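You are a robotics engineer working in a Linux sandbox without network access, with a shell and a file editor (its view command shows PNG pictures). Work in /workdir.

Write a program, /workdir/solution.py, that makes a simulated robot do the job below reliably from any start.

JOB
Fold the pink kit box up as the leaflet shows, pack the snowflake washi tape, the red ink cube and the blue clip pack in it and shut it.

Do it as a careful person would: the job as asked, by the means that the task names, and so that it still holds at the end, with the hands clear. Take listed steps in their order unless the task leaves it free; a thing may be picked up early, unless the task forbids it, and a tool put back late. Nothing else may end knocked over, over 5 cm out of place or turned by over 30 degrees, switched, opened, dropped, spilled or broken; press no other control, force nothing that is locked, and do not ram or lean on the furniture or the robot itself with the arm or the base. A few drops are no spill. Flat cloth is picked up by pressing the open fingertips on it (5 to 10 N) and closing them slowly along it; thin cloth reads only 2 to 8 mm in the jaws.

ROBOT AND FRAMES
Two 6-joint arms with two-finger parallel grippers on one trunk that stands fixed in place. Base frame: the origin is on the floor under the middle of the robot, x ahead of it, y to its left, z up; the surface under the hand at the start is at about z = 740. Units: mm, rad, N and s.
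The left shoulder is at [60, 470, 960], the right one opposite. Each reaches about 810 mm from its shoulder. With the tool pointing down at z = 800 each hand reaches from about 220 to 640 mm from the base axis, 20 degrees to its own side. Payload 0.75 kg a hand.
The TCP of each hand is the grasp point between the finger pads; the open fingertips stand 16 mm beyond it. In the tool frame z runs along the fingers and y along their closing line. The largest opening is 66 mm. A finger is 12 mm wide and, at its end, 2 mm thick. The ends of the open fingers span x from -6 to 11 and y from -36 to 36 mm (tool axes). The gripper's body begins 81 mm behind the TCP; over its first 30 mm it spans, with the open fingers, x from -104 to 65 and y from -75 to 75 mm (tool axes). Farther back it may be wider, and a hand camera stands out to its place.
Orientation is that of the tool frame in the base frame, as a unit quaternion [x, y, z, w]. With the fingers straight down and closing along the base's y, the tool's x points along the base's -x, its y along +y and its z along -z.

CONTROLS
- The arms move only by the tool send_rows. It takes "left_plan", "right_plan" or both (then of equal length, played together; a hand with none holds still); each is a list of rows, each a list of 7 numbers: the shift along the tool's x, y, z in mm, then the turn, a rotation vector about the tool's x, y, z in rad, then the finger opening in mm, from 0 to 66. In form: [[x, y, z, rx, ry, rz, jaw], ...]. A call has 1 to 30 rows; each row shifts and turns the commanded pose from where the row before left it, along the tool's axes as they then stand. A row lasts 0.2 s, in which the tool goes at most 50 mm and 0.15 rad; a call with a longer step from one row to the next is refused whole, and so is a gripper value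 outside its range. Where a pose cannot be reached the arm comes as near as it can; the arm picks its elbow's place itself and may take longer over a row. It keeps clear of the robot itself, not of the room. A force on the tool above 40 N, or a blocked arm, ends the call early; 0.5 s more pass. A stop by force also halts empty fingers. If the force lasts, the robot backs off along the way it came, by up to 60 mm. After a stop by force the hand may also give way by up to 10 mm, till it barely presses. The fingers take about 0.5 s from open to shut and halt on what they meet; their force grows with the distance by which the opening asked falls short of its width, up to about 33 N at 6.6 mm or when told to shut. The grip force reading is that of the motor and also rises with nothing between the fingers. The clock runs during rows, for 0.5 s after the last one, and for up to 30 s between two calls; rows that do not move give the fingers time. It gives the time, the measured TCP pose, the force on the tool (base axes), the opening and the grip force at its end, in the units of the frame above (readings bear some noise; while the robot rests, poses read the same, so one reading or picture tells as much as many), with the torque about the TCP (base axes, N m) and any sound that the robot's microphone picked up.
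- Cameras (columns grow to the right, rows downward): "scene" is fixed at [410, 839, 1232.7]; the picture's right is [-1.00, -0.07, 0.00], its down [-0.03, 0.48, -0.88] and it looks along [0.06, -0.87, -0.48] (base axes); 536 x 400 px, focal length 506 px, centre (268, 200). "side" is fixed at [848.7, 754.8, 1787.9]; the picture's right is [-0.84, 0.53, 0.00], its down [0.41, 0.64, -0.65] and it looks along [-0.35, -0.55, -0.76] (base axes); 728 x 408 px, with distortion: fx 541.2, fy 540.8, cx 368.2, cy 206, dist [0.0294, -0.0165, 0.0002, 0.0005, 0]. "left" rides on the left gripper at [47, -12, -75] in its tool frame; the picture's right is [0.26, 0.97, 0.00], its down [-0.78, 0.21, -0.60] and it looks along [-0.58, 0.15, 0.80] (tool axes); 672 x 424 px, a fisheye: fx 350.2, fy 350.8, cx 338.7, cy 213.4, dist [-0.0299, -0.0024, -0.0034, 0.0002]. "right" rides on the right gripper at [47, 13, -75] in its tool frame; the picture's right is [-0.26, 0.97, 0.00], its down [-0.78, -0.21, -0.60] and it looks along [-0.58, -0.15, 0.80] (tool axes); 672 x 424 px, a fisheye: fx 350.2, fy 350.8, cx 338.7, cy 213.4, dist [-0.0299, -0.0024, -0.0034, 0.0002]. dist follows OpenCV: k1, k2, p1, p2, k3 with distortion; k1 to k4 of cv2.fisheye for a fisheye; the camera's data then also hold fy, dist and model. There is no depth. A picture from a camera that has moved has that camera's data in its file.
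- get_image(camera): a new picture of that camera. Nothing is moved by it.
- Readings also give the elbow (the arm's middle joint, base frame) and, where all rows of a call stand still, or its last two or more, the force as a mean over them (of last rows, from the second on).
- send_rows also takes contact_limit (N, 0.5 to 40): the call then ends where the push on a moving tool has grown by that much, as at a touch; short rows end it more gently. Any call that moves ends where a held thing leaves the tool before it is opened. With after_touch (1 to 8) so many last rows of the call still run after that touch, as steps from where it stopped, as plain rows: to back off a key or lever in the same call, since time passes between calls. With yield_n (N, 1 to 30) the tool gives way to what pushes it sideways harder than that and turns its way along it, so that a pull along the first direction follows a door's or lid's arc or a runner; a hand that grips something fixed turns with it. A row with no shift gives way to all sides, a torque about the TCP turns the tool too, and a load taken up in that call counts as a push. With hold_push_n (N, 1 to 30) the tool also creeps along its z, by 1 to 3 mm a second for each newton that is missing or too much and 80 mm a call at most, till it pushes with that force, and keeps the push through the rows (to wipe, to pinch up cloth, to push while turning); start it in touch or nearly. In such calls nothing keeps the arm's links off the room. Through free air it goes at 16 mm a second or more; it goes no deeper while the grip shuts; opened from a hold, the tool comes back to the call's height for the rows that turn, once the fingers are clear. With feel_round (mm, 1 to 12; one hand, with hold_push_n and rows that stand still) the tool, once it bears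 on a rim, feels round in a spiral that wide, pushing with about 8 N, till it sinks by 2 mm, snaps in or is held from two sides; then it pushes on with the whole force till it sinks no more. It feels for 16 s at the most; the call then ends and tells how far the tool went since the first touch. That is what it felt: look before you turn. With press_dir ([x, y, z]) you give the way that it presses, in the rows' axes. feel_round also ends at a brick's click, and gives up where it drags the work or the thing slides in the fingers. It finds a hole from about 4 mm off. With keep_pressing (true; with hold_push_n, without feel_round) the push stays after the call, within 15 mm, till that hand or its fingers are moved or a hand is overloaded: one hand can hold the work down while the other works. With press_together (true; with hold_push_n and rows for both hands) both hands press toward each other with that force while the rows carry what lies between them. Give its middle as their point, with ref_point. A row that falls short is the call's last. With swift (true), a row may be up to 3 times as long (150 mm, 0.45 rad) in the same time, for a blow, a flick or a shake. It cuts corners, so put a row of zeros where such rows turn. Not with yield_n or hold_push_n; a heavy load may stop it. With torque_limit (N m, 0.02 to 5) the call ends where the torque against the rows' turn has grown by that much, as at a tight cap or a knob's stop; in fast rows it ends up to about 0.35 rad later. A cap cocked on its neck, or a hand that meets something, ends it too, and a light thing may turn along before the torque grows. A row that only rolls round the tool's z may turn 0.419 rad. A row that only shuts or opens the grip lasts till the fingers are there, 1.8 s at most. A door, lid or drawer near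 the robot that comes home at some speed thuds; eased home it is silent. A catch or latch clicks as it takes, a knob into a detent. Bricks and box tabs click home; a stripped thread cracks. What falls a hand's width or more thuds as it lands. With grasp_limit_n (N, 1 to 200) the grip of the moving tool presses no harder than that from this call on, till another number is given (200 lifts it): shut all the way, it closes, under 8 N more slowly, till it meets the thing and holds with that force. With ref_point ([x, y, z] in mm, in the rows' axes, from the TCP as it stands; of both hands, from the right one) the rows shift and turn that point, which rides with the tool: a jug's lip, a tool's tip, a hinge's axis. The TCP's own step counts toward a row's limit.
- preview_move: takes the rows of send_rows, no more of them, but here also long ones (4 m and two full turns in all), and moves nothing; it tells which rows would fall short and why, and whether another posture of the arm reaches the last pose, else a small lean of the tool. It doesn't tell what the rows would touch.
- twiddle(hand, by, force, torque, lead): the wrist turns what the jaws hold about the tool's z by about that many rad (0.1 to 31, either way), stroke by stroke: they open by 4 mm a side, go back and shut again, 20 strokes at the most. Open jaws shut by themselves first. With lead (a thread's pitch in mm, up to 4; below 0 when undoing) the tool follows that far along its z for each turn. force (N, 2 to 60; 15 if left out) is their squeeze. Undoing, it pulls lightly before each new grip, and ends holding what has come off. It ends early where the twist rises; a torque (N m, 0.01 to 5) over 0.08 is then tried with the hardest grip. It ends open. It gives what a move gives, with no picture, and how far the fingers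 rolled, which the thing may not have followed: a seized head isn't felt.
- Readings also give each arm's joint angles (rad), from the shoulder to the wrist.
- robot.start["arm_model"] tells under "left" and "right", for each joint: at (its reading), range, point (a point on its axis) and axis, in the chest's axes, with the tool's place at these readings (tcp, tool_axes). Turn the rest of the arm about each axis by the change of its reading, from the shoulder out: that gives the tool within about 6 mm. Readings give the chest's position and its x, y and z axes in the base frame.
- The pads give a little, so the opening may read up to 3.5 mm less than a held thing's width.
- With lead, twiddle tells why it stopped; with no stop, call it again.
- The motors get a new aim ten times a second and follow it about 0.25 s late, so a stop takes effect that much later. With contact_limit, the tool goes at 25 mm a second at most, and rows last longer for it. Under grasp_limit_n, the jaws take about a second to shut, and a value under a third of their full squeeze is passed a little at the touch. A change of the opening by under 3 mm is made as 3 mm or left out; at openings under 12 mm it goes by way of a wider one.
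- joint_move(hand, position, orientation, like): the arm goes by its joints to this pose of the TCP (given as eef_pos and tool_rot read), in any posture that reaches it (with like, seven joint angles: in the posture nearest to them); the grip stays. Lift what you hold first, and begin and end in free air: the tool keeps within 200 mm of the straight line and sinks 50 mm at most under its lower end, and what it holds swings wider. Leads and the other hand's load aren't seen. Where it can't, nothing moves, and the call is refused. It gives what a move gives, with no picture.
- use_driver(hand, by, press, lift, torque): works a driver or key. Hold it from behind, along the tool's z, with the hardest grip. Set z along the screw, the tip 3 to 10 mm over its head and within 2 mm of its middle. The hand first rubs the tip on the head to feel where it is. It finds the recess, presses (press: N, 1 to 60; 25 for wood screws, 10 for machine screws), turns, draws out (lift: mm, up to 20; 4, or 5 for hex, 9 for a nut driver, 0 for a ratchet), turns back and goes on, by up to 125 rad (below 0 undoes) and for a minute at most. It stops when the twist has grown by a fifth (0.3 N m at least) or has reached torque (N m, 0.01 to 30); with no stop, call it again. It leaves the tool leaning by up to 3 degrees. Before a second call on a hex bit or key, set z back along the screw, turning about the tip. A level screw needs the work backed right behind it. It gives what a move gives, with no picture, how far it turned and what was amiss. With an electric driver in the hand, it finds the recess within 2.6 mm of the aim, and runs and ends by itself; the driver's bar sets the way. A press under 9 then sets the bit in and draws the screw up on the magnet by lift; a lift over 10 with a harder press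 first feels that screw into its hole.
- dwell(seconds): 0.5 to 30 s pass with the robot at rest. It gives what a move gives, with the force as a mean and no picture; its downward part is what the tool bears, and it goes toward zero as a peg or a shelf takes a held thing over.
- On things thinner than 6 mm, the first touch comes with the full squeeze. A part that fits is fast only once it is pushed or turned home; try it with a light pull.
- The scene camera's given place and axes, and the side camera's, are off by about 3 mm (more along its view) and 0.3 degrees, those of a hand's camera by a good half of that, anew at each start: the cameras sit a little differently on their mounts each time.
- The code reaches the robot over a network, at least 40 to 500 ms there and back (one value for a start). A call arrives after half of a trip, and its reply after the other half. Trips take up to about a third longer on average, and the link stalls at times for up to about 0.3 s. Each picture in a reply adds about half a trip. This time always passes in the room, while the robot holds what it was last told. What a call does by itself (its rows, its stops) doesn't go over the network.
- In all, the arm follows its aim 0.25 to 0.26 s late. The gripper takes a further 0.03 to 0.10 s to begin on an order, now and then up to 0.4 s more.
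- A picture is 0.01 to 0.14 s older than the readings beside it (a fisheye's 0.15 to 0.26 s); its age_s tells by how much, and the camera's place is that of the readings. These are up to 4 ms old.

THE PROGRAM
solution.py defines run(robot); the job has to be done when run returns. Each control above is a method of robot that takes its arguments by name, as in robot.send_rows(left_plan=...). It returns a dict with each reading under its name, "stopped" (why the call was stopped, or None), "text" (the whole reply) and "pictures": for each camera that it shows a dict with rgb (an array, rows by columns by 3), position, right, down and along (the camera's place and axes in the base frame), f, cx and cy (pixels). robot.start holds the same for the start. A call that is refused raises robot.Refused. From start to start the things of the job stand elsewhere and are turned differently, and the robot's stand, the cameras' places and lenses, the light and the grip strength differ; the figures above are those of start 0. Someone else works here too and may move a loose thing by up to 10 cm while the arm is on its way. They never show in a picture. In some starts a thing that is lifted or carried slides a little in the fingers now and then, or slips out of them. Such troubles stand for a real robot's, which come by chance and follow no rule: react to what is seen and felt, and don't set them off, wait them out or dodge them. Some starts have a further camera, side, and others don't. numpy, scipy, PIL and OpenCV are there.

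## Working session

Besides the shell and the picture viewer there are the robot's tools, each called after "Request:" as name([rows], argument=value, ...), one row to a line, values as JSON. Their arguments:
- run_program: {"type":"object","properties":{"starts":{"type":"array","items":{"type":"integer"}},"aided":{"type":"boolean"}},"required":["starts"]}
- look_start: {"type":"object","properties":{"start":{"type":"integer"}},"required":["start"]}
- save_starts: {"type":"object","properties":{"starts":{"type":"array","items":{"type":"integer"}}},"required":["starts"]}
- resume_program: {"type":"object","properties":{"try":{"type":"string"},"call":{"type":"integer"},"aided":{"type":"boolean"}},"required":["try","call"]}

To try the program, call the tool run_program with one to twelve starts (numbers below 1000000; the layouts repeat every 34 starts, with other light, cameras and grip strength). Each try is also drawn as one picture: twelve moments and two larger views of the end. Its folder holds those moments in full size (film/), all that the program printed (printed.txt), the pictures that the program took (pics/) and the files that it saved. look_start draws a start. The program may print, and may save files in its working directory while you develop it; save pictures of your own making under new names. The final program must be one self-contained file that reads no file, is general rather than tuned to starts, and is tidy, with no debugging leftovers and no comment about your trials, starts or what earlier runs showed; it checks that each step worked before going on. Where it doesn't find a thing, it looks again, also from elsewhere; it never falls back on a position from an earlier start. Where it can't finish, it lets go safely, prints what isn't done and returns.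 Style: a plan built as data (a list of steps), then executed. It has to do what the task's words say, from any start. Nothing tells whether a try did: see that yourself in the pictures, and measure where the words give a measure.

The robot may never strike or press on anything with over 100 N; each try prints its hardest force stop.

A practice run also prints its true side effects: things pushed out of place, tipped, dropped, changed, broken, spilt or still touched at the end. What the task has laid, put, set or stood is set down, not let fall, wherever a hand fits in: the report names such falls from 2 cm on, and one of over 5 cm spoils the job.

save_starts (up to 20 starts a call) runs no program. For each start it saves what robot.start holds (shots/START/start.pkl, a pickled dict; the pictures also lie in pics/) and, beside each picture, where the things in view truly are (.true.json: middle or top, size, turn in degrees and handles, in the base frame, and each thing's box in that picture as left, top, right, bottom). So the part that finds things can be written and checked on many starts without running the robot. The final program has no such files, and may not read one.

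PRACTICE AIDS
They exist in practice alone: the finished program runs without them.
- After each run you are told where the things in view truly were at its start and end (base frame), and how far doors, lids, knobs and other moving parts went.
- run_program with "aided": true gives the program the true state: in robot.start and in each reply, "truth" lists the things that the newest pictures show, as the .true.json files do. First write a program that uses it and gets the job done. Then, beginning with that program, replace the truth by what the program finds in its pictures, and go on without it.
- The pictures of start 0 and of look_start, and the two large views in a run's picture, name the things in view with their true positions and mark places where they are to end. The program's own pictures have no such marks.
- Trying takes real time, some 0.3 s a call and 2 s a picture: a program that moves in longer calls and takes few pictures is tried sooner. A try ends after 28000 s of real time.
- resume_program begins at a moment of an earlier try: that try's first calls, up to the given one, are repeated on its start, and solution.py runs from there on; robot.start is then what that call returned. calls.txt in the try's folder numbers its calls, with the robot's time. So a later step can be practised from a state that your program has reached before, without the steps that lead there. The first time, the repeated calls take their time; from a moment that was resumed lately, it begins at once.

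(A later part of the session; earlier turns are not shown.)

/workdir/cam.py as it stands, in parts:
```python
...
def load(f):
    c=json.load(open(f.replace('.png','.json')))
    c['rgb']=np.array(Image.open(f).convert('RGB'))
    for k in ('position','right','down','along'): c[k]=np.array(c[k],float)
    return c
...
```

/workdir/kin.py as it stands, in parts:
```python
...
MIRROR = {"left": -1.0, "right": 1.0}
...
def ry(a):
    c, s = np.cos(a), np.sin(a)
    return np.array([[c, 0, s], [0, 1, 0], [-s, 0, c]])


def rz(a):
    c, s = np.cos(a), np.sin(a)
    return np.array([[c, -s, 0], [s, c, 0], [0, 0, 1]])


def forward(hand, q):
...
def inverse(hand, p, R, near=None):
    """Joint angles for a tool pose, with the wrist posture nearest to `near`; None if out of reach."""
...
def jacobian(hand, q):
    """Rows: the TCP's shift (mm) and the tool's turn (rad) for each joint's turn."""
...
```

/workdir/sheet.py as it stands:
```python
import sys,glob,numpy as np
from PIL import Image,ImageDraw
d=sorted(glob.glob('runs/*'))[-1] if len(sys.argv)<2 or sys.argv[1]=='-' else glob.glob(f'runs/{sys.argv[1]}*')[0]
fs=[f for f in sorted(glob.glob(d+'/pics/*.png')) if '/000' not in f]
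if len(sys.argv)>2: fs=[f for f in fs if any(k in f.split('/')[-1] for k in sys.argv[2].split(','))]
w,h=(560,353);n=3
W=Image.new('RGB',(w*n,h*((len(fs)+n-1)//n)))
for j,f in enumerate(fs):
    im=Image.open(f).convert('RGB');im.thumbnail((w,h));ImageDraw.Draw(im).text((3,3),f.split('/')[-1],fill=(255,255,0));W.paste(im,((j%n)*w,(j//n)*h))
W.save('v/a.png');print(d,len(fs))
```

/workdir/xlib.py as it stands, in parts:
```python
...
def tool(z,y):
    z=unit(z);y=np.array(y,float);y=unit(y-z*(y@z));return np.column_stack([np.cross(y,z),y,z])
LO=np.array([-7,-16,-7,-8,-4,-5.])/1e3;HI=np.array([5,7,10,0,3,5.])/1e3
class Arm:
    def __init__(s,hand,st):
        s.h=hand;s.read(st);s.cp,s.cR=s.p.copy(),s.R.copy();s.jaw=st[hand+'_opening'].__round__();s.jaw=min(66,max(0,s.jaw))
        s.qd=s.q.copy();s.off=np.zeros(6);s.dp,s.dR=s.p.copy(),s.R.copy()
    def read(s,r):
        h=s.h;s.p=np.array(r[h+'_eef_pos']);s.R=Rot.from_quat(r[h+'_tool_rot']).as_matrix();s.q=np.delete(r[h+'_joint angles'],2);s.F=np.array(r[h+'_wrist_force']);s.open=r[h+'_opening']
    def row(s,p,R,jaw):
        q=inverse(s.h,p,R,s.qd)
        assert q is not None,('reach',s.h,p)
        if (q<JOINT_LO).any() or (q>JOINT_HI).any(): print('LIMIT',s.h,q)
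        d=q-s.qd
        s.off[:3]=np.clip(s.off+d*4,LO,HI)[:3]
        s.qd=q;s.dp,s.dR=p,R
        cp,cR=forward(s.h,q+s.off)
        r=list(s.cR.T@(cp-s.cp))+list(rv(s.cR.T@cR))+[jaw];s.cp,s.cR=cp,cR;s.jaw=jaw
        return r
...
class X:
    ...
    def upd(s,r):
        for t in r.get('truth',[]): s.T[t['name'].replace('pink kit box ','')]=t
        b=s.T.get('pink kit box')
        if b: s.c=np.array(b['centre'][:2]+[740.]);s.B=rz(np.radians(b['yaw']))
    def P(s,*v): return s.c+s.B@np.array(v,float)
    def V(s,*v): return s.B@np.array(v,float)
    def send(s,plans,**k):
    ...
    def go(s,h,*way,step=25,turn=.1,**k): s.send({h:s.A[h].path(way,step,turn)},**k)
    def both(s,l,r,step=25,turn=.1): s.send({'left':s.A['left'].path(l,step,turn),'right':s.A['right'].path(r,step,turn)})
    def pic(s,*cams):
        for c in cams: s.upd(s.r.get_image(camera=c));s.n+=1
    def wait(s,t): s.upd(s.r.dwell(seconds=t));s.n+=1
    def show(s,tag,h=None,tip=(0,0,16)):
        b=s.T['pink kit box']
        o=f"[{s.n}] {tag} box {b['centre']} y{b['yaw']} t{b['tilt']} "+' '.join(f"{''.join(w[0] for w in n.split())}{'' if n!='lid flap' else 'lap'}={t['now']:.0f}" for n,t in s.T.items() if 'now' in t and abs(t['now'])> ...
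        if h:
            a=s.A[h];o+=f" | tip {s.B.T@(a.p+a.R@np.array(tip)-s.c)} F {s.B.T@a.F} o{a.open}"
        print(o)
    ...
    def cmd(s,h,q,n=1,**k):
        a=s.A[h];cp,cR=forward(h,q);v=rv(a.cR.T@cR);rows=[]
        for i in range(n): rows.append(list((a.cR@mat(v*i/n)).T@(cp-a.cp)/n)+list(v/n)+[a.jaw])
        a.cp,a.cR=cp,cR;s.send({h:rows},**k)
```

```bash
cd /workdir; python3 - <<'E'
from kin import *
import pickle
log=pickle.load(open('runs/009_start0/log.pkl','rb'))
np.set_printoptions(precision=1,suppress=True,linewidth=200)
for hand,rng in(('left',list(range(9,32,2))+list(range(72,90))),('right',list(range(40,63,2))+[65,66,67,80,90])):
    E=[];T=[];Q=[]
    for i in rng:
        cp,cR,p,R,q,F=log[i][hand]
        qm=inverse(hand,p,R,q);qc=inverse(hand,cp,cR,q)
        J=jacobian(hand,qm);J[:3]/=1000
        tau=-J.T@F
        E.append(qc-qm);T.append(tau);Q.append(qm)
        if hand=='left' and i<80: print(i,(qc-qm)*1e3,np.round(tau,2).tolist(),p,F[:3])
    E=np.array(E);T=np.array(T);print(hand,len(E))
    for j in range(6):
        k=np.polyfit(E[:,j],T[:,j],1);print(j,'K %.1f off %.1f mrad res %.2f sd %.2f'%(k[0],-k[1]/k[0]*1e3,np.std(T[:,j]-np.polyval(k,E[:,j])),T[:,j].std()))
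E
```

```text
9 [ 12.6  26.   -4.4 -27.7 -20.4  16.2] [1.53, 6.24, -0.57, 0.5, -2.17, -0.03] [420.1 416.6 756.2] [-9.3  5.5 23.3]
11 [-23.9  25.6  -3.6 -34.9 -22.3  15.4] [-1.02, 5.97, 0.02, -0.36, -1.82, -0.02] [420.1 417.  756.2] [-8.2 -1.7 21.4]
13 [ -4.2  33.1  -3.1 -34.9 -22.3  15.2] [0.3, 7.3, -0.66, 0.02, -2.47, -0.06] [420.2 416.9 756.1] [-11.6   2.4  26.9]
15 [ -4.5  17.3  -3.  -34.9 -22.7  20.9] [-0.16, 5.17, -1.45, -0.15, -2.38, -0.07] [420.2 416.8 756.2] [-11.1   1.   20.8]
17 [ -5.5  24.9   7.2 -31.5 -22.7  17.1] [0.09, 7.63, 0.77, 0.03, -1.81, 0.03] [420.2 416.8 756.1] [-7.9  1.5 26. ]
19 [ -5.2  24.7 -12.4 -31.5 -22.9  17.4] [0.17, 5.88, -2.37, 0.06, -3.08, -0.0] [420.3 416.9 756.1] [-14.6   2.6  24.8]
21 [  5.7  24.   -1.4 -22.9 -25.   17.8] [1.22, 6.95, -0.11, 0.47, -2.12, 0.04] [420.4 417.2 756.1] [-9.   4.8 25.1]
23 [-14.1  24.7  -2.1 -47.3 -23.   16.8] [-1.12, 6.91, -0.06, -0.48, -2.15, -0.06] [420.3 416.5 756.1] [-9.7 -1.8 24.9]
25 [ -8.1  23.9  -0.1 -25.1  -6.9  17.2] [0.23, 6.4, 0.57, 0.17, -1.5, 0.06] [420.3 416.6 756.2] [-6.9  1.8 21.7]
27 [ -6.5  24.   -1.3 -28.1 -43.5  15.3] [0.32, 8.21, -1.59, 0.11, -3.46, -0.03] [420.5 416.8 756. ] [-15.1   3.1  32.2]
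29 [ -4.8  25.4  -3.7 -34.5 -19.6  36.3] [0.22, 6.97, -0.7, 0.22, -2.48, 0.12] [420.5 416.7 756.1] [-11.1   2.6  26.1]
31 [ -5.2  24.2  -1.2 -31.4 -24.    9.3] [0.1, 6.37, -1.22, -0.11, -2.51, -0.12] [420.5 416.9 756.1] [-12.1   1.7  24.5]
72 [ -7.4   5.4   5.9 -47.2   2.2  38.4] [0.08, 0.28, 0.08, 0.03, -0.0, 0.03] [370.2 237.2 779.5] [0.  0.4 0.9]
73 [ -7.2   8.3   6.4 -28.3  -7.9  23.1] [-0.19, 0.31, -0.01, -0.03, -0.1, -0.01] [368.7 239.6 768.5] [-0.7 -0.1  1.1]
74 [ -8.9  11.   -2.5 -34.6  -5.7  24.1] [-0.21, 0.07, -0.56, 0.01, -0.31, 0.01] [371.8 239.4 769.7] [-1.7  0.6  1.1]
75 [ -5.7   8.7  -1.1 -44.7  -4.6  37.7] [-0.26, 0.58, -0.4, -0.03, -0.32, -0.01] [373.1 240.8 768.6] [-2.1  0.7  2.6]
76 [  3.4 -10.6   6.5 -36.7   0.8  25.8] [0.17, -0.14, 0.79, -0.04, 0.37, -0.02] [371.8 238.6 769.6] [ 2.3 -1.2 -1.6]
77 [ -0.1  -8.8   6.6 -55.9   2.5  46.8] [0.19, -0.44, 0.34, -0.05, 0.23, -0.05] [371.6 238.3 770.1] [ 1.6 -0.7 -2. ]
78 [ -5.1   4.5   8.3 -27.3  -0.8  24.3] [0.21, 0.01, 0.17, 0.05, 0.09, 0.04] [370.8 239.7 769.3] [ 0.8  0.2 -0.1]
79 [  6.    5.9  -8.4 -50.    0.9  47.7] [0.11, -0.26, -1.35, 0.08, -0.52, 0.01] [374.7 233.9 768.7] [-2.7  2.4  1.1]
left 30
0 K 47.9 off -4.6 mrad res 0.34 sd 0.52
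1 K 199.5 off -3.7 mrad res 1.57 sd 3.42
2 K 141.1 off 3.1 mrad res 0.51 sd 1.07
3 K 5.4 off -43.2 mrad res 0.19 sd 0.20
4 K 93.5 off -0.0 mrad res 0.51 sd 1.13
5 K 1.4 off 26.1 mrad res 0.04 sd 0.05Traceback (most recent call last):
  File "<stdin>", line 8, in <module>
IndexError: list index out of range
```

```bash
cd /workdir; python3 - <<'E'
from kin import *
import pickle
log=pickle.load(open('runs/009_start0/log.pkl','rb'))
np.set_printoptions(precision=1,suppress=True,linewidth=200)
for hand,rng in(('left',list(range(0,9))+[32,63,64,65]+list(range(67,73))+[88,89,90]),('right',list(range(32,40))+[63,64,65,66])):
    for i in rng:
        cp,cR,p,R,q,F=log[i][hand]
        qm=inverse(hand,p,R,q);qc=inverse(hand,cp,cR,q)
        J=jacobian(hand,qm);J[:3]/=1000
        print(hand[0],i,'e',(qc-qm)*1e3,'dp',p-cp,'dR',Rot.from_matrix(R@cR.T).as_rotvec()*1e3,'tau',np.round(-J.T@F,2).tolist(),'q4 %.2f'%q[4],cp)
E
```

```text
l 0 e [ -9.8   4.3   3.  -21.8   3.7   5. ] dp [ 1.8 -6.8  2.2] dR [-16.2  -8.9   1.1] tau [0.15, 0.44, 0.36, 0.04, 0.06, -0.02] q4 0.76 [415.1 423.2 802.4]
l 1 e [ -7.6   9.3   6.3 -28.5  -6.4  14.1] dp [ 2.5 -6.6  4.5] dR [-18.2  -6.9   1.1] tau [0.06, 0.5, 0.28, 0.04, -0.01, 0.02] q4 0.65 [414.6 423.3 760.7]
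l 2 e [-10.9   6.5  -8.6 -32.1   2.1  18.9] dp [-3.  -7.4  0.9] dR [-19.    2.2  -3.9] tau [0.06, -0.29, -1.24, -0.02, -0.66, -0.04] q4 0.64 [420.2 426.5 761.5]
l 3 e [-11.3 -16.   -9.5 -34.1   5.1  20.4] dp [-7.2 -7.4 -7.6] dR [-17.8  22.5  -4.5] tau [0.01, -0.29, -0.3, 0.0, -0.11, 0.01] q4 0.64 [426.5 427.4 770.6]
l 4 e [ -7.5 -18.2   4.5 -37.6  -0.5  24.1] dp [-2.4 -7.  -5.7] dR [-20.8  16.5  -1.5] tau [-0.17, -0.6, 0.33, -0.04, 0.39, 0.0] q4 0.65 [421.5 428.4 770.1]
l 5 e [  3.  -13.8  -4.5 -32.6   1.8  20.5] dp [-4.5 -2.2 -5.9] dR [-17.1  18.9   8.4] tau [-0.29, -0.76, -0.37, -0.09, -0.03, -0.0] q4 0.64 [424.7 418.4 772.1]
l 6 e [ -7.6   6.7  -5.8 -31.9   6.4  20.4] dp [-0.8 -6.5  1.4] dR [-19.8  -4.9  -2.5] tau [0.38, -0.17, -0.04, 0.13, 0.02, -0.0] q4 0.64 [421.5 422.9 764.8]
l 7 e [ -7.1  26.2  -4.9 -27.7 -20.2  16.4] dp [-1.5 -5.7  8.7] dR [-16.1   0.9  -1. ] tau [0.22, 5.98, -0.84, 0.06, -2.2, -0.02] q4 0.62 [421.5 422.4 747.5]
l 8 e [ 12.6  26.   -4.4 -27.7 -20.4  16.2] dp [-0.4  1.5  8.7] dR [-16.1   1.   19. ] tau [1.49, 6.39, -0.51, 0.48, -2.17, -0.05] q4 0.62 [420.5 415.1 747.5]
l 32 e [ -2.7 -14.1 -18.5 -22.4  14.1  15.1] dp [ -4.8  -4.3 -10. ] dR [-16.9  20.7  -7.2] tau [-0.34, -0.6, -0.64, -0.16, -0.12, 0.01] q4 1.06 [423.5 422.1 914.7]
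l 63 e [  1.8  -5.2  -8.  -20.2   8.7  12.4] dp [-1.6 -2.7 -4. ] dR [-16.9   6.7  -1.2] tau [0.29, 0.06, 0.26, 0.17, 0.16, 0.04] q4 1.07 [423.5 422.1 914.7]
l 64 e [  5.6  10.7 -12.2 -14.8   4.1   3.5] dp [-1.5  2.3  1.2] dR [-8.7  2.6 13.4] tau [0.09, -0.08, -0.59, -0.03, -0.32, -0.06] q4 0.45 [360.  231.6 845.9]
l 65 e [  2.4   9.4  -9.3 -19.    6.3  14.9] dp [-1.2  0.3  1.7] dR [-10.5  -2.    2.9] tau [-0.05, -0.08, -0.52, 0.02, -0.28, -0.0] q4 0.44 [360.  231.6 845.9]
l 67 e [ -9.3  12.6  -8.2 -32.4  -4.3  28.4] dp [-4.4 -3.6  3.2] dR [-10.    2.4  -9.6] tau [0.21, -0.05, -0.8, 0.06, -0.31, -0.0] q4 0.26 [374.7 240.2 777.5]
l 68 e [-13.7   9.7  -7.2 -28.5   3.9  22.8] dp [-3.9 -5.   2.7] dR [ -9.9  -3.6 -10.1] tau [-0.34, -0.44, -1.12, 0.03, -0.54, 0.01] q4 0.25 [376.  242.9 775.6]
l 69 e [ -8.4 -12.5   6.7 -33.2  -2.6  29.5] dp [-2.1 -4.6 -3.1] dR [-4.9  9.1 -8.7] tau [-0.26, -0.01, 0.59, -0.1, 0.21, -0.04] q4 0.26 [374.7 244.8 781.6]
l 70 e [  2.7 -14.6   8.6 -26.5  -2.3  22. ] dp [ 0.9 -1.  -3.5] dR [-3.3  9.1  3.9] tau [0.24, -0.32, 0.52, -0.02, 0.31, -0.02] q4 0.25 [370.4 238.6 781.9]
l 71 e [ -2.  -11.2   8.9 -30.1  -1.4  24. ] dp [ 0.6 -3.1 -2. ] dR [-6.8  5.7  0.6] tau [0.29, -0.34, 0.13, 0.05, 0.18, 0.02] q4 0.25 [370.8 240.2 782.2]
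l 72 e [ -7.4   5.4   5.9 -47.2   2.2  38.4] dp [ 1.3 -6.6  4.1] dR [-19.5  -8.1  -3. ] tau [0.08, 0.28, 0.08, 0.03, -0.0, 0.03] q4 0.25 [368.9 243.8 775.4]
l 88 e [  7.4   6.6   0.3 -18.2  -5.7  21. ] dp [1.4 1.1 2.9] dR [-7.   1.   0.3] tau [0.08, -0.07, -1.16, 0.1, -0.56, 0.03] q4 0.41 [409.9 194.5 797.4]
l 89 e [ -3.6 -13.5  11.3 -29.7  -8.4  27.8] dp [-0.6 -4.2 -2.3] dR [-6.4 12.1 -8.3] tau [0.19, -0.09, 0.92, -0.03, 0.48, -0.02] q4 0.37 [370.4 251.9 820.2]Traceback (most recent call last):
  File "<stdin>", line 7, in <module>
IndexError: list index out of range
```

```bash
cd /workdir
cat >> xlib.py <<'E'
    def jump(s,h,p,R,jaw=None):
        a=s.A[h];p=np.array(p,float);q=inverse(h,p,R)
        r=s.r.joint_move(hand=h,position=list(p),orientation=list(Rot.from_matrix(R).as_quat()),like=list(np.insert(q,2,0)));s.n+=1
        for b in s.A.values(): b.read(r)
        a.cp,a.cR,a.dp,a.dR,a.qd,a.off=p.copy(),R.copy(),p.copy(),R.copy(),q,np.zeros(6);s.upd(r);s.last=r
        if jaw is not None and jaw!=a.jaw: a.jaw=jaw;s.send({h:[[0]*6+[jaw]]})
    def ang(s,n): return s.T[n]['now']
    def press(s,h,F,n=3):
        a=s.A[h];tau=jacobian(h,a.q)[:3].T@np.array(F)/1000
        a.off=tau/STIFF;a.off[:3]+=((LO+HI)/2)[:3]
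        a.qd=inverse(h,a.p,a.R,a.q);a.dp,a.dR=a.p.copy(),a.R.copy()
        s.cmd(h,a.qd+a.off,n)
    def touch(s,h,tip,step=1.,n=15):
        a=s.A[h];z0=(a.p+a.R@tip)[2];f0=a.F[2];lag=0
        for i in range(n):
            s.go(h,(a.dp-[0,0,step],a.dR));z=(a.p+a.R@tip)[2]
            lag=lag+step-(z0-z) if z0-z<step*.45 else 0
            z0=z
            if lag>=1.5*step and a.F[2]-f0>2.: break
        return z
STIFF=np.array([55,250,180,12,50,10.])
E
cat > exp4.py <<'E'
def run(robot):
    x=X(robot);L,Rr=x.A['left'],x.A['right']
    Rh=tool(x.V(-np.sin(.5),0,-np.cos(.5)),x.V(0,-1,0))
    if abs(inverse('right',x.P(50,0,3)-Rh[:,2]*16,Rh)[5])>2: Rh=Rh@rz(np.pi)
    hold=lambda z:(x.P(50,0,z)-Rh[:,2]*16,Rh)
    x.jump('right',*hold(80),0)
    tip=np.array([0,-34,16.])
    def at(u,z,lean,v=0):
        lean=np.radians(lean);R=tool(x.V(np.sin(lean),0,-np.cos(lean)),x.V(1,0,1))
        return x.P(u,v,z)-R@tip,R,66
    x.jump('left',*at(-140,80,50))
    x.go('right',hold(12),step=15);x.touch('right',np.array([0,0,16]),2);x.show('touch','right')
    x.press('right',[0,0,-15]);x.show('hold','right');x.pic('scene','side')
    print(L.q,Rr.q)
    for lean,dz,push in((58,-.3,8),(45,-.3,6),(45,.6,5),(25,.6,5)):
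        x.go('left',at(-131,25,lean),at(-131,9,lean),step=12)
        z0=x.touch('left',tip)-740;x.show('touch','left',tip)
        x.go('left',at(-131,z0+3,lean),at(-131,z0+dz,lean),step=2);x.show('hover','left',tip)
        for u in(-124+push/2,-124+push):
            x.go('left',at(u,z0+dz,lean),step=1.5);x.show(f'u{u}','left',tip)
        for z in(1.5,3,5):
            x.go('left',at(-124+push+z*.7,z0+dz+z,lean),step=.7);x.show(f'z{z}','left',tip)
        x.pic('left')
        if x.ang('left side')>3: break
        x.go('left',at(-131,25,lean))
    if x.ang('left side')>3:
        arc=lambda th,r=36:at(-76.5-r*np.cos(np.radians(th))-2*np.sin(np.radians(th)),z0+max(1,r*np.sin(np.radians(th))),lean)
        for top in(45,90,120,150):
            x.go('left',*[arc(t) for t in np.arange(5 if top==45 else 30,top+1,5)],step=8);x.show(f'fold{top}','left',tip)
            x.go('left',*[arc(t) for t in np.arange(top-10,10,-10)],step=8);x.show(f'rel','left',tip)
            x.wait(5);x.show('wait')
        x.pic('scene');x.wait(30);x.show('wait')
    pickle.dump(x.log,open('log.pkl','wb'))
E
cat kin.py xlib.py exp4.py > solution.py
```

```text
(no output)
```

Request:
run_program(starts=[1], aided=true)

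```text
start 1: the program crashed; ended at 0 s after 1 calls; force stops 0; side effects: none; picture: runs/010_start1/film.png
truly, at the start (base frame, mm): pink kit box middle [335.0, 33.0, 741.0], turned -111.0 degrees; snowflake washi tape middle [296.0, -212.0, 757.0], turned 57.0 degrees; pink kit box inside top [337.0, 32.0, 743.0], turned -111.0 degrees; red ink cube middle [353.0, -267.0, 757.0], turned -135.0 degrees; blue clip pack middle [390.0, -336.0, 757.0], turned -149.0 degrees; pink kit box right side middle [300.0, -61.0, 741.0], turned to -0.0 degrees (shut 90.0, open 0.0); pink kit box right front ear middle [213.0, -28.0, 741.0], turned to -0.0 degrees (shut 90.0, open 0.0); pink kit box front wall middle [251.0, 65.0, 741.0], turned to -0.0 degrees (shut 90.0, open 0.0); pink kit box wall top middle [226.0, 75.0, 741.0], turned to -0.0 degrees (shut 90.0, open 0.0); pink kit box right back ear middle [383.0, -93.0, 741.0], turned to 0.0 degrees (shut 90.0, open 0.0); pink kit box inner wall middle [201.0, 84.0, 741.0], turned to 0.0 degrees (shut 90.0, open 0.0); pink kit box back wall middle [420.0, 0.0, 741.0], turned to -0.0 degrees (shut 90.0, open 0.0); pink kit box left side middle [371.0, 126.0, 741.0], turned to -0.0 degrees (shut 90.0, open 0.0); pink kit box left front ear middle [285.0, 159.0, 741.0], turned to -0.0 degrees (shut 90.0, open 0.0); pink kit box left back ear middle [455.0, 94.0, 741.0], turned to 0.0 degrees (shut 90.0, open 0.0); pink kit box right lid wing middle [470.0, -115.0, 741.0], turned to 0.0 degrees (shut 90.0, open 0.0)
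truly, at the end (base frame, mm): pink kit box middle [335.0, 33.0, 741.0], turned -111.0 degrees; snowflake washi tape middle [296.0, -212.0, 757.0], turned 57.0 degrees; pink kit box inside top [337.0, 32.0, 743.0], turned -111.0 degrees; red ink cube middle [353.0, -267.0, 757.0], turned -135.0 degrees; blue clip pack middle [390.0, -336.0, 757.0], turned -149.0 degrees; pink kit box right side middle [300.0, -61.0, 741.0], turned to -0.0 degrees (shut 90.0, open 0.0); pink kit box right front ear middle [213.0, -28.0, 741.0], turned to -0.0 degrees (shut 90.0, open 0.0); pink kit box front wall middle [251.0, 65.0, 741.0], turned to -0.0 degrees (shut 90.0, open 0.0); pink kit box wall top middle [226.0, 75.0, 741.0], turned to -0.0 degrees (shut 90.0, open 0.0); pink kit box right back ear middle [383.0, -93.0, 741.0], turned to 0.0 degrees (shut 90.0, open 0.0); pink kit box inner wall middle [201.0, 84.0, 741.0], turned to 0.0 degrees (shut 90.0, open 0.0); pink kit box back wall middle [420.0, 0.0, 741.0], turned to -0.0 degrees (shut 90.0, open 0.0); pink kit box left side middle [371.0, 126.0, 741.0], turned to -0.0 degrees (shut 90.0, open 0.0); pink kit box left front ear middle [285.0, 159.0, 741.0], turned to -0.0 degrees (shut 90.0, open 0.0); pink kit box left back ear middle [455.0, 94.0, 741.0], turned to 0.0 degrees (shut 90.0, open 0.0); pink kit box right lid wing middle [470.0, -115.0, 741.0], turned to 0.0 degrees (shut 90.0, open 0.0)
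truly, parts that move: pink kit box right side turns from 90 (shut) to 0 (open) degrees: -0 at the start, -0 to -0 on the way, -0 at the end; pink kit box right front ear turns from 90 (shut) to 0 (open) degrees: -0 at the start, -0 to -0 on the way, -0 at the end; pink kit box front wall turns from 90 (shut) to 0 (open) degrees: -0 at the start, -0 to -0 on the way, -0 at the end; pink kit box wall top turns from 90 (shut) to 0 (open) degrees: -0 at the start, -0 to -0 on the way, -0 at the end; pink kit box right back ear turns from 90 (shut) to 0 (open) degrees: 0 at the start, 0 to 0 on the way, 0 at the end; pink kit box inner wall turns from 90 (shut) to 0 (open) degrees: 0 at the start, 0 to 0 on the way, 0 at the end; pink kit box back wall turns from 90 (shut) to 0 (open) degrees: -0 at the start, -0 to -0 on the way, -0 at the end; pink kit box left side turns from 90 (shut) to 0 (open) degrees: -0 at the start, -0 to -0 on the way, -0 at the end
Traceback (most recent call last):
  File "solution.py", line 175, in run
    x.jump('right',*hold(80),0)
    ~~~~~~^^^^^^^^^^^^^^^^^^^^^
  File "solution.py", line 151, in jump
    r=s.r.joint_move(hand=h,position=list(p),orientation=list(Rot.from_matrix(R).as_quat()),like=list(np.insert(q,2,0)));s.n+=1
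Refused: it found no way there; nothing moved
```

```bash
cd /workdir; cat >> xlib.py <<'E'
def home(x):
    for h in('left','right'):
        a=x.A[h];x.jump(h,[max(330,a.p[0]),-MIRROR[h]*max(200,abs(a.p[1])),980],ry(np.pi))
E
sed -i "s/    x.jump('right',\*hold(80),0)/    home(x);x.go('right',(*hold(120),0),step=35,turn=.13)/; s/    x.jump('left',\*at(-140,80,50))/    x.go('left',at(-140,80,50),step=35,turn=.13)/" exp4.py; cat kin.py xlib.py exp4.py > solution.py
```

```text
(no output)
```

Request:
run_program(starts=[1], aided=true)

```text
start 1: the program ran to its end; ended at 83 s after 75 calls; force stops 0; side effects: kit box is still touched; picture: runs/011_start1/film.png
truly, at the start (base frame, mm): pink kit box middle [335.0, 33.0, 741.0], turned -111.0 degrees; snowflake washi tape middle [296.0, -212.0, 757.0], turned 57.0 degrees; pink kit box inside top [337.0, 32.0, 743.0], turned -111.0 degrees; red ink cube middle [353.0, -267.0, 757.0], turned -135.0 degrees; blue clip pack middle [390.0, -336.0, 757.0], turned -149.0 degrees; pink kit box right side middle [300.0, -61.0, 741.0], turned to -0.0 degrees (shut 90.0, open 0.0); pink kit box right front ear middle [213.0, -28.0, 741.0], turned to -0.0 degrees (shut 90.0, open 0.0); pink kit box front wall middle [251.0, 65.0, 741.0], turned to -0.0 degrees (shut 90.0, open 0.0); pink kit box wall top middle [226.0, 75.0, 741.0], turned to -0.0 degrees (shut 90.0, open 0.0); pink kit box right back ear middle [383.0, -93.0, 741.0], turned to 0.0 degrees (shut 90.0, open 0.0); pink kit box inner wall middle [201.0, 84.0, 741.0], turned to 0.0 degrees (shut 90.0, open 0.0); pink kit box back wall middle [420.0, 0.0, 741.0], turned to -0.0 degrees (shut 90.0, open 0.0); pink kit box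 left side middle [371.0, 126.0, 741.0], turned to -0.0 degrees (shut 90.0, open 0.0); pink kit box left front ear middle [285.0, 159.0, 741.0], turned to -0.0 degrees (shut 90.0, open 0.0); pink kit box left back ear middle [455.0, 94.0, 741.0], turned to 0.0 degrees (shut 90.0, open 0.0); pink kit box right lid wing middle [470.0, -115.0, 741.0], turned to 0.0 degrees (shut 90.0, open 0.0)
truly, at the end (base frame, mm): pink kit box middle [338.0, 34.0, 741.0], turned -112.0 degrees; snowflake washi tape middle [296.0, -212.0, 757.0], turned 57.0 degrees; pink kit box inside top [340.0, 33.0, 743.0], turned -112.0 degrees; red ink cube middle [353.0, -267.0, 757.0], turned -135.0 degrees; blue clip pack middle [390.0, -336.0, 757.0], turned -149.0 degrees; pink kit box right side middle [300.0, -59.0, 742.0], turned to 0.0 degrees (shut 90.0, open 0.0); pink kit box left side middle [376.0, 127.0, 742.0], turned to -0.0 degrees (shut 90.0, open 0.0); pink kit box right back ear middle [383.0, -92.0, 742.0], turned to 0.0 degrees (shut 90.0, open 0.0); pink kit box right front ear middle [215.0, -24.0, 742.0], turned to -0.0 degrees (shut 90.0, open 0.0); pink kit box left front ear middle [290.0, 162.0, 742.0], turned to 0.0 degrees (shut 90.0, open 0.0); pink kit box left back ear middle [459.0, 93.0, 742.0], turned to 0.0 degrees (shut 90.0, open 0.0); pink kit box front wall middle [255.0, 68.0, 742.0], turned to 0.0 degrees (shut 90.0, open 0.0); pink kit box back wall middle [422.0, 0.0, 741.0], turned to 0.0 degrees (shut 90.0, open 0.0); pink kit box wall top middle [230.0, 78.0, 742.0], turned to -0.0 degrees (shut 90.0, open 0.0); pink kit box inner wall middle [205.0, 88.0, 742.0], turned to -0.0 degrees (shut 90.0, open 0.0); pink kit box right lid wing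 middle [469.0, -116.0, 742.0], turned to 0.0 degrees (shut 90.0, open 0.0)
truly, parts that move: pink kit box right side turns from 90 (shut) to 0 (open) degrees: -0 at the start, -0 to -0 on the way, 0 at the end; pink kit box right front ear turns from 90 (shut) to 0 (open) degrees: -0 at the start, -0 to -0 on the way, -0 at the end; pink kit box front wall turns from 90 (shut) to 0 (open) degrees: -0 at the start, -0 to -0 on the way, 0 at the end; pink kit box wall top turns from 90 (shut) to 0 (open) degrees: -0 at the start, -0 to -0 on the way, -0 at the end; pink kit box right back ear turns from 90 (shut) to 0 (open) degrees: 0 at the start, 0 to 0 on the way, 0 at the end; pink kit box inner wall turns from 90 (shut) to 0 (open) degrees: 0 at the start, 0 to 0 on the way, -0 at the end; pink kit box back wall turns from 90 (shut) to 0 (open) degrees: -0 at the start, -0 to -0 on the way, 0 at the end; pink kit box left side turns from 90 (shut) to 0 (open) degrees: -0 at the start, -0 to -0 on the way, -0 at the end
-131.2   -0.4   -5.4] F [-10.3 -12.2  17.2] o64.5
[24] z1.5 box [339.0, 36.0, 741.0] y-112.0 t0  | tip [-129.1    2.3   -5.4] F [-7.6 -3.5  8.1] o65.3
[25] z3 box [339.0, 36.0, 741.0] y-112.0 t0  | tip [-126.4    2.6   -5. ] F [-1.9  2.8 -0.8] o65.8
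[26] z5 box [339.0, 36.0, 741.0] y-112.0 t0  | tip [-118.7   -1.6   -4.9] F [-4.1  2.5  1.4] o65.8
[36] touch box [338.0, 36.0, 741.0] y-112.0 t0  | tip [-132.8   -3.9   -4.5] F [-3.  -4.5  6.2] o65.8
[37] hover box [338.0, 35.0, 741.0] y-112.0 t0  | tip [-133.7   -4.2   -4.7] F [-5.9 -7.3 13. ] o65.0
[38] u-121.0 box [338.0, 35.0, 741.0] y-112.0 t0  | tip [-133.8   -3.9   -4.8] F [-11.5 -15.5  22.8] o65.0
[39] u-118 box [338.0, 35.0, 741.0] y-112.0 t0  | tip [-133.1   -3.3   -4.9] F [-12.7 -13.6  20.6] o65.0
[40] z1.5 box [338.0, 35.0, 741.0] y-112.0 t0  | tip [-131.4   -0.8   -4.5] F [-9.4 -8.3 11.9] o65.5
[41] z3 box [338.0, 35.0, 741.0] y-112.0 t0  | tip [-121.1   -0.9   -3.8] F [-2.8 -0.   0.2] o66.0
[42] z5 box [338.0, 35.0, 741.0] y-112.0 t0  | tip [-121.    -0.3   -3.7] F [-2.6  1.  -0.7] o66.0
[53] touch box [338.0, 35.0, 741.0] y-112.0 t0  | tip [-133.8   -5.5   -4.5] F [-1.6 -4.1  5.4] o65.8
[54] hover box [338.0, 35.0, 741.0] y-112.0 t0  | tip [-134.1   -5.3   -4.8] F [-4.1 -9.5 15.5] o64.7
[55] u-121.5 box [338.0, 35.0, 741.0] y-112.0 t0  | tip [-133.6   -4.5   -4.7] F [-10.  -13.   18.9] o65.0
[56] u-119 box [338.0, 35.0, 741.0] y-112.0 t0  | tip [-133.3   -4.    -4.8] F [-10.8 -13.8  19.3] o65.0
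[57] z1.5 box [338.0, 35.0, 741.0] y-112.0 t0  | tip [-124.8   -1.3   -4.1] F [-1.2 -1.7  2.1] o66.0
[58] z3 box [338.0, 35.0, 741.0] y-112.0 t0  | tip [-120.5   -0.1   -4.3] F [-0.4  1.6  0.1] o65.8
[59] z5 box [338.0, 35.0, 741.0] y-112.0 t0  | tip [-120.3   -0.3   -4.2] F [-1.8  2.6 -1.3] o66.0
[67] touch box [338.0, 34.0, 741.0] y-112.0 t0  | tip [-132.    -5.8   -2.5] F [-2.8 -3.7  6.4] o66.0
[68] hover box [338.0, 34.0, 741.0] y-112.0 t0  | tip [-132.1   -5.7   -2.7] F [ -5.6 -10.1  17.3] o65.8
[69] u-121.5 box [338.0, 34.0, 741.0] y-112.0 t0  | tip [-132.1   -5.6   -2.6] F [ -9.8 -13.4  21.5] o65.8
[70] u-119 box [338.0, 34.0, 741.0] y-112.0 t0  | tip [-132.    -5.5   -2.6] F [ -9.7 -14.6  22.4] o66.0
[71] z1.5 box [338.0, 34.0, 741.0] y-112.0 t0  | tip [-130.5   -3.8   -2.6] F [ -9.1 -11.2  13.7] o66.0
[72] z3 box [338.0, 34.0, 741.0] y-112.0 t0  | tip [-123.1    0.8   -1.8] F [-3.1 -1.1 -1.2] o66.0
[73] z5 box [338.0, 34.0, 741.0] y-112.0 t0  | tip [-123.1    0.2   -1.8] F [-3.5 -1.7  0.1] o66.0
```

```bash
cd /workdir; head -12 runs/011_start1/printed.txt; python3 - <<'E'
from kin import *
import pickle
log=pickle.load(open('runs/011_start1/log.pkl','rb'))
np.set_printoptions(precision=1,suppress=True,linewidth=200)
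for hand,rng in(('left',list(range(1,2))+list(range(22,39))),('right',range(0,8))):
    for i in rng:
        cp,cR,p,R,q,F=log[i][hand]
        qm=inverse(hand,p,R,q);qc=inverse(hand,cp,cR,q)
        J=jacobian(hand,qm);J[:3]/=1000
        print(hand[0],i,'e',(qc-qm)*1e3,'dp',p-cp,'tau',np.round(-J.T@F,2).tolist(),'q4 %.2f'%q[4],p,F[:3])
E
```

```text
[7] touch box [338.0, 36.0, 741.0] y-111.0 t0  | tip [58.7 -4.6  4.4] F [ 6.9 -0.8 12. ] o0.0
[8] hold box [339.0, 37.0, 741.0] y-111.0 t0  | tip [59.3 -5.2  4.8] F [-8.1  1.6 17.1] o0.0
[0.4 0.5 1.8 1.1 1.1 2.5] [ 1.   0.6  1.8  0.3  0.2 -0.5]
[20] touch box [339.0, 37.0, 741.0] y-111.0 t0  | tip [-133.5   -4.3   -4.9] F [-2.  -4.9  6.1] o65.5
[21] hover box [339.0, 36.0, 741.0] y-111.0 t0  | tip [-134.6   -4.8   -5.4] F [-3.3 -7.8 14.3] o64.5
[22] u-120.0 box [339.0, 36.0, 741.0] y-112.0 t0  | tip [-133.3   -4.6   -5.7] F [-10.3 -11.   17.4] o64.5
[23] u-116 box [339.0, 36.0, 741.0] y-112.0 t0  | tip [-131.2   -0.4   -5.4] F [-10.3 -12.2  17.2] o64.5
[24] z1.5 box [339.0, 36.0, 741.0] y-112.0 t0  | tip [-129.1    2.3   -5.4] F [-7.6 -3.5  8.1] o65.3
[25] z3 box [339.0, 36.0, 741.0] y-112.0 t0  | tip [-126.4    2.6   -5. ] F [-1.9  2.8 -0.8] o65.8
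[26] z5 box [339.0, 36.0, 741.0] y-112.0 t0  | tip [-118.7   -1.6   -4.9] F [-4.1  2.5  1.4] o65.8
[36] touch box [338.0, 36.0, 741.0] y-112.0 t0  | tip [-132.8   -3.9   -4.5] F [-3.  -4.5  6.2] o65.8
[37] hover box [338.0, 35.0, 741.0] y-112.0 t0  | tip [-133.7   -4.2   -4.7] F [-5.9 -7.3 13. ] o65.0
l 1 e [ -2.4 -24.5  -2.4  11.    0.1   9.5] dp [ -4.6   2.  -12. ] tau [0.63, -0.09, 0.71, -0.11, 0.51, 0.02] q4 1.07 [376.9 160.1 845. ] [ 2.7 -0.5 -0.9]
l 22 e [ -2.  -32.2  -7.1  -8.6   9.1  17.7] dp [ -5.4   1.5 -15. ] tau [0.42, -0.63, 0.5, -0.19, 0.69, -0.03] q4 1.12 [382.3 157.5 792.2] [ 2.4 -1.2 -2.6]
l 23 e [  7.   -5.2 -18.4   5.    5.3   1.6] dp [-4.1  6.6 -6.8] tau [0.04, 0.26, -0.5, 0.14, -0.41, -0.03] q4 0.94 [378.8 150.  775.9] [-1.4  1.6  1.6]
l 24 e [  6.6  -6.3 -16.5   4.5   5.6  -0.8] dp [-3.7  6.2 -6.9] tau [0.25, 0.2, -0.69, 0.24, -0.41, -0.04] q4 0.93 [379.2 149.6 774.8] [-1.6  2.4  1.7]
l 25 e [  6.4  -3.9 -16.7   5.8   4.6  -3.3] dp [-3.7  6.1 -5.9] tau [-0.05, -0.01, -0.86, 0.27, -0.49, -0.03] q4 0.93 [379.2 149.5 774.8] [-2.1  2.   1.3]
l 26 e [  6.1  -4.7 -14.8   6.3   4.2  -4.6] dp [-3.4  5.8 -5.9] tau [0.04, 0.19, -0.47, 0.17, -0.33, -0.0] q4 0.93 [379.5 149.2 773.8] [-1.3  1.5  1.3]
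l 27 e [  6.4  -5.4 -14.4   6.3   4.2  -4.2] dp [-3.3  5.9 -6.1] tau [-0.22, -0.42, -0.89, 0.32, -0.36, 0.02] q4 0.93 [379.6 149.3 772.6] [-1.9  1.4  0.1]
l 28 e [  5.2  -7.2 -13.9   2.    5.1  -3.2] dp [-3.4  5.1 -6.5] tau [0.03, 0.12, -0.52, 0.19, -0.33, -0.01] q4 0.93 [379.5 148.5 771.2] [-1.3  1.5  1.2]
l 29 e [  4.8  -5.4 -13.9   2.6   5.6  -2.6] dp [-3.2  4.9 -5.8] tau [-0.04, 0.6, -0.53, 0.13, -0.55, -0.02] q4 0.93 [379.7 148.3 770.9] [-2.   1.9  2.6]
l 30 e [  4.9  -3.5 -13.2   5.    3.8  -4. ] dp [-3.1  4.9 -4.9] tau [0.52, 1.69, -0.69, 0.27, -0.87, -0.09] q4 0.93 [379.8 148.3 770.8] [-3.   4.5  6.2]
l 31 e [  8.8   9.3  -9.1   9.9  -9.2 -10.8] dp [-0.9  4.5  2.3] tau [1.24, 3.86, -0.74, 0.29, -1.63, -0.24] q4 0.94 [379.9 148.5 770.6] [-4.6  8.2 13. ]
l 32 e [ 36.   10.3 -16.4  19.8 -23.1 -12.6] dp [ 2.8 15.2  1.7] tau [2.22, 6.35, -2.25, 0.93, -3.07, -0.36] q4 0.94 [380.8 148.4 770.6] [-10.1  16.5  22.8]
l 33 e [ 42.1  10.9 -20.   15.  -22.4  -5.1] dp [ 4.2 17.2  1.6] tau [3.1, 5.75, -1.97, 0.95, -2.49, -0.38] q4 0.93 [381.1 147.6 770.5] [-7.8 16.9 20.6]
l 34 e [ 37.7  -5.3 -16.6  11.9  -9.   -6.1] dp [ 3.9 16.7 -5.9] tau [2.62, 3.24, -1.35, 0.76, -1.18, -0.25] q4 0.92 [382.5 144.9 770.8] [-4.2 11.8 11.9]
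l 35 e [ 13.6 -16.1 -10.9   9.2   2.8   0.5] dp [ -1.6   8.9 -10.4] tau [1.11, -0.03, -0.15, 0.35, 0.27, 0.01] q4 0.91 [377.8 135.5 771.5] [1.  2.6 0.2]
l 36 e [ 17.5 -20.5 -12.2   1.5   5.8  12.4] dp [ -0.4  10.  -12.2] tau [1.2, -0.19, 0.11, 0.3, 0.49, 0.05] q4 0.91 [378.3 135.3 771.6] [ 1.9  2.  -0.7]
l 37 e [ -4.2 -32.1   0.3   0.1   4.1   6.9] dp [ -5.2   1.1 -14.2] tau [0.74, -0.36, 0.65, -0.04, 0.69, 0.03] q4 0.95 [378.4 148.5 791. ] [ 2.8 -0.5 -2. ]
l 38 e [ -3.8  -3.6 -16.    7.5  -1.1  -5.1] dp [-7.8  2.7 -5.3] tau [-0.5, 0.34, -0.46, 0.08, -0.53, 0.02] q4 0.94 [378.  149.  777.4] [-2.   0.6  1.7]
r 0 e [  1.9  -7.4 -22.4  12.2  -2.  -16.1] dp [ -2.8  -8.6 -11.7] tau [-0.14, 0.05, -1.09, -0.04, -0.65, -0.04] q4 0.50 [310.2 -26.7 861.1] [-2.2 -3.2  0.9]
r 1 e [  0.9 -10.9 -17.3  12.7   1.2 -19.1] dp [ -2.1  -6.7 -11.5] tau [0.03, 0.0, -0.78, 0.01, -0.46, -0.02] q4 0.50 [310.9 -24.8 861.3] [-1.3 -2.4  0.6]
r 2 e [  0.9   2.9 -10.7  17.7 -11.4 -22.9] dp [-2.6 -5.3 -2.7] tau [-0.23, 3.69, 0.64, -0.07, -0.19, -0.02] q4 0.25 [308.1 -27.1 758.9] [-2.6 -3.8  9.3]
r 3 e [  0.7   6.  -11.6  18.3  -6.4 -23.8] dp [-1.9 -4.5 -1. ] tau [-0.1, 3.7, -0.14, -0.03, -0.53, -0.02] q4 0.24 [309.2 -25.7 759.1] [-3.7 -6.2 10.4]
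r 4 e [  0.3   6.1  -6.6  29.4 -11.3 -33.8] dp [-1.4 -3.5 -0. ] tau [0.14, 4.58, 0.43, -0.05, -0.32, -0.04] q4 0.24 [310.1 -24.1 758.6] [-3.2 -6.2 12. ]
r 5 e [-2.6 26.5 24.7 -9.8 29.1  5.7] dp [11.  17.9 22.3] tau [0.16, 10.51, 8.33, -0.26, 2.87, 0.04] q4 0.24 [310.2 -23.4 759. ] [ 4.4  7.  17.1]
r 6 e [ -2.5  27.   23.7 -10.7  29.6   6.6] dp [10.9 17.7 22.3] tau [0.01, 10.12, 7.61, -0.29, 2.58, -0.01] q4 0.24 [310.1 -23.6 759. ] [ 3.2  5.7 17. ]
r 7 e [ -2.5  27.   23.7 -10.7  29.6   6.6] dp [10.9 17.7 22.3] tau [0.39, 10.61, 8.08, -0.26, 2.79, 0.01] q4 0.24 [310.1 -23.6 759. ] [ 4.2  5.9 17.7]
```

```bash
cd /workdir; python3 - <<'E'
s=open('xlib.py').read()
s=s.replace("s.qd=s.q.copy();s.off=np.zeros(6);","s.qd=s.q.copy();s.off=np.zeros(6);s.lo,s.hi=LO.copy(),HI.copy();s.run=np.zeros(6);")
s=s.replace("s.off[:3]=np.clip(s.off+d*4,LO,HI)[:3]","s.run=np.where(s.run*d>=0,s.run+d,d);s.off=np.where(d>2e-4,s.hi,np.where(d<-2e-4,s.lo,s.off));s.off[3:]=((s.hi+s.lo)/2)[3:]")
s=s.replace("""    def both(s,l""","""    def learn(s,h):
        a=s.A[h];e=inverse(h,a.cp,a.cR,a.qd)-inverse(h,a.p,a.R,a.qd)
        for j in range(3):
            if a.run[j]>.008: a.hi[j]=e[j]
            if a.run[j]<-.008: a.lo[j]=e[j]
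        d=.5*(e-(a.lo+a.hi)/2)[3:];a.lo[3:]+=d;a.hi[3:]+=d
    def calib(s,h,p,R):
        a=s.A[h];q=inverse(h,np.array(p,float),R,a.qd);s.go(h,(p,R))
        for sg in(1,-1,1,-1):
            s.go(h,forward(h,q+sg*np.array([.02,-.025,-.015,0,0,0])),step=6);s.learn(h)
        print(h,'band',a.lo*1e3,a.hi*1e3)
    def both(s,l""")
s=s.replace("a.off[:3]+=((LO+HI)/2)[:3]","a.off+=(a.lo+a.hi)/2;a.off[:3]+=((a.hi-a.lo)/2*np.clip(tau/.5,-1,1))[:3]")
open('xlib.py','w').write(s)
E
cat > exp4.py <<'E'
def run(robot):
    x=X(robot);L,Rr=x.A['left'],x.A['right']
    Rh=tool(x.V(-np.sin(.15),0,-np.cos(.15)),x.V(0,-1,0))
    if abs(inverse('right',x.P(50,0,3)-Rh[:,2]*16,Rh)[5])>2: Rh=Rh@rz(np.pi)
    hold=lambda z:(x.P(50,0,z)-Rh[:,2]*16,Rh)
    home(x);x.go('right',(*hold(120),0),step=35,turn=.13)
    tip=np.array([0,-34,16.])
    def at(u,z,lean,v=0):
        lean=np.radians(lean);R=tool(x.V(np.sin(lean),0,-np.cos(lean)),x.V(1,0,1))
        return x.P(u,v,z)-R@tip,R,66
    x.go('left',at(-140,80,50),step=35,turn=.13);x.calib('left',*at(-140,50,50)[:2]);x.calib('right',*hold(50))
    x.go('right',hold(12),step=15);x.touch('right',np.array([0,0,16]),2);x.show('touch','right')
    x.press('right',[0,0,-12]);x.show('hold','right')
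    for lean,dz,push in((58,-.3,8),(45,-.3,8),(25,0,8),(25,1,8)):
        x.go('left',at(-131,25,lean),at(-131,2,lean),step=12)
        z0=x.touch('left',tip,.8)-740;x.show('touch','left',tip)
        x.go('left',at(-133,z0+6,lean),step=3);x.go('left',at(-131,z0+dz+.7,lean),step=2);x.show('hover','left',tip)
        for u in(-124,-124+push):
            x.go('left',at(u,z0+dz+.7,lean),step=1.5);x.show(f'u{u}','left',tip)
        x.pic('left')
        for z in(2,4,7):
            x.go('left',at(-124+push+z*.3,z0+dz+z,lean),step=.5);x.show(f'z{z}','left',tip)
        if x.ang('left side')>3: break
        x.go('left',at(-131,25,lean))
    if x.ang('left side')>3:
        arc=lambda th,r=36:at(-76.5-r*np.cos(np.radians(th))-2*np.sin(np.radians(th)),z0+max(1,r*np.sin(np.radians(th))),lean)
        for top in(45,90,120,150):
            x.go('left',*[arc(t) for t in np.arange(5 if top==45 else 30,top+1,5)],step=8);x.show(f'fold{top}','left',tip)
            x.go('left',*[arc(t) for t in np.arange(top-10,10,-10)],step=8);x.show(f'rel','left',tip)
            x.wait(5);x.show('wait')
        x.pic('scene');x.wait(30);x.show('wait')
    pickle.dump(x.log,open('log.pkl','wb'))
    print(' '*3000)
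E
sed -i "s/    print(' '\*3000)//" exp4.py
cat kin.py xlib.py exp4.py > solution.py
```

```text
(no output)
```

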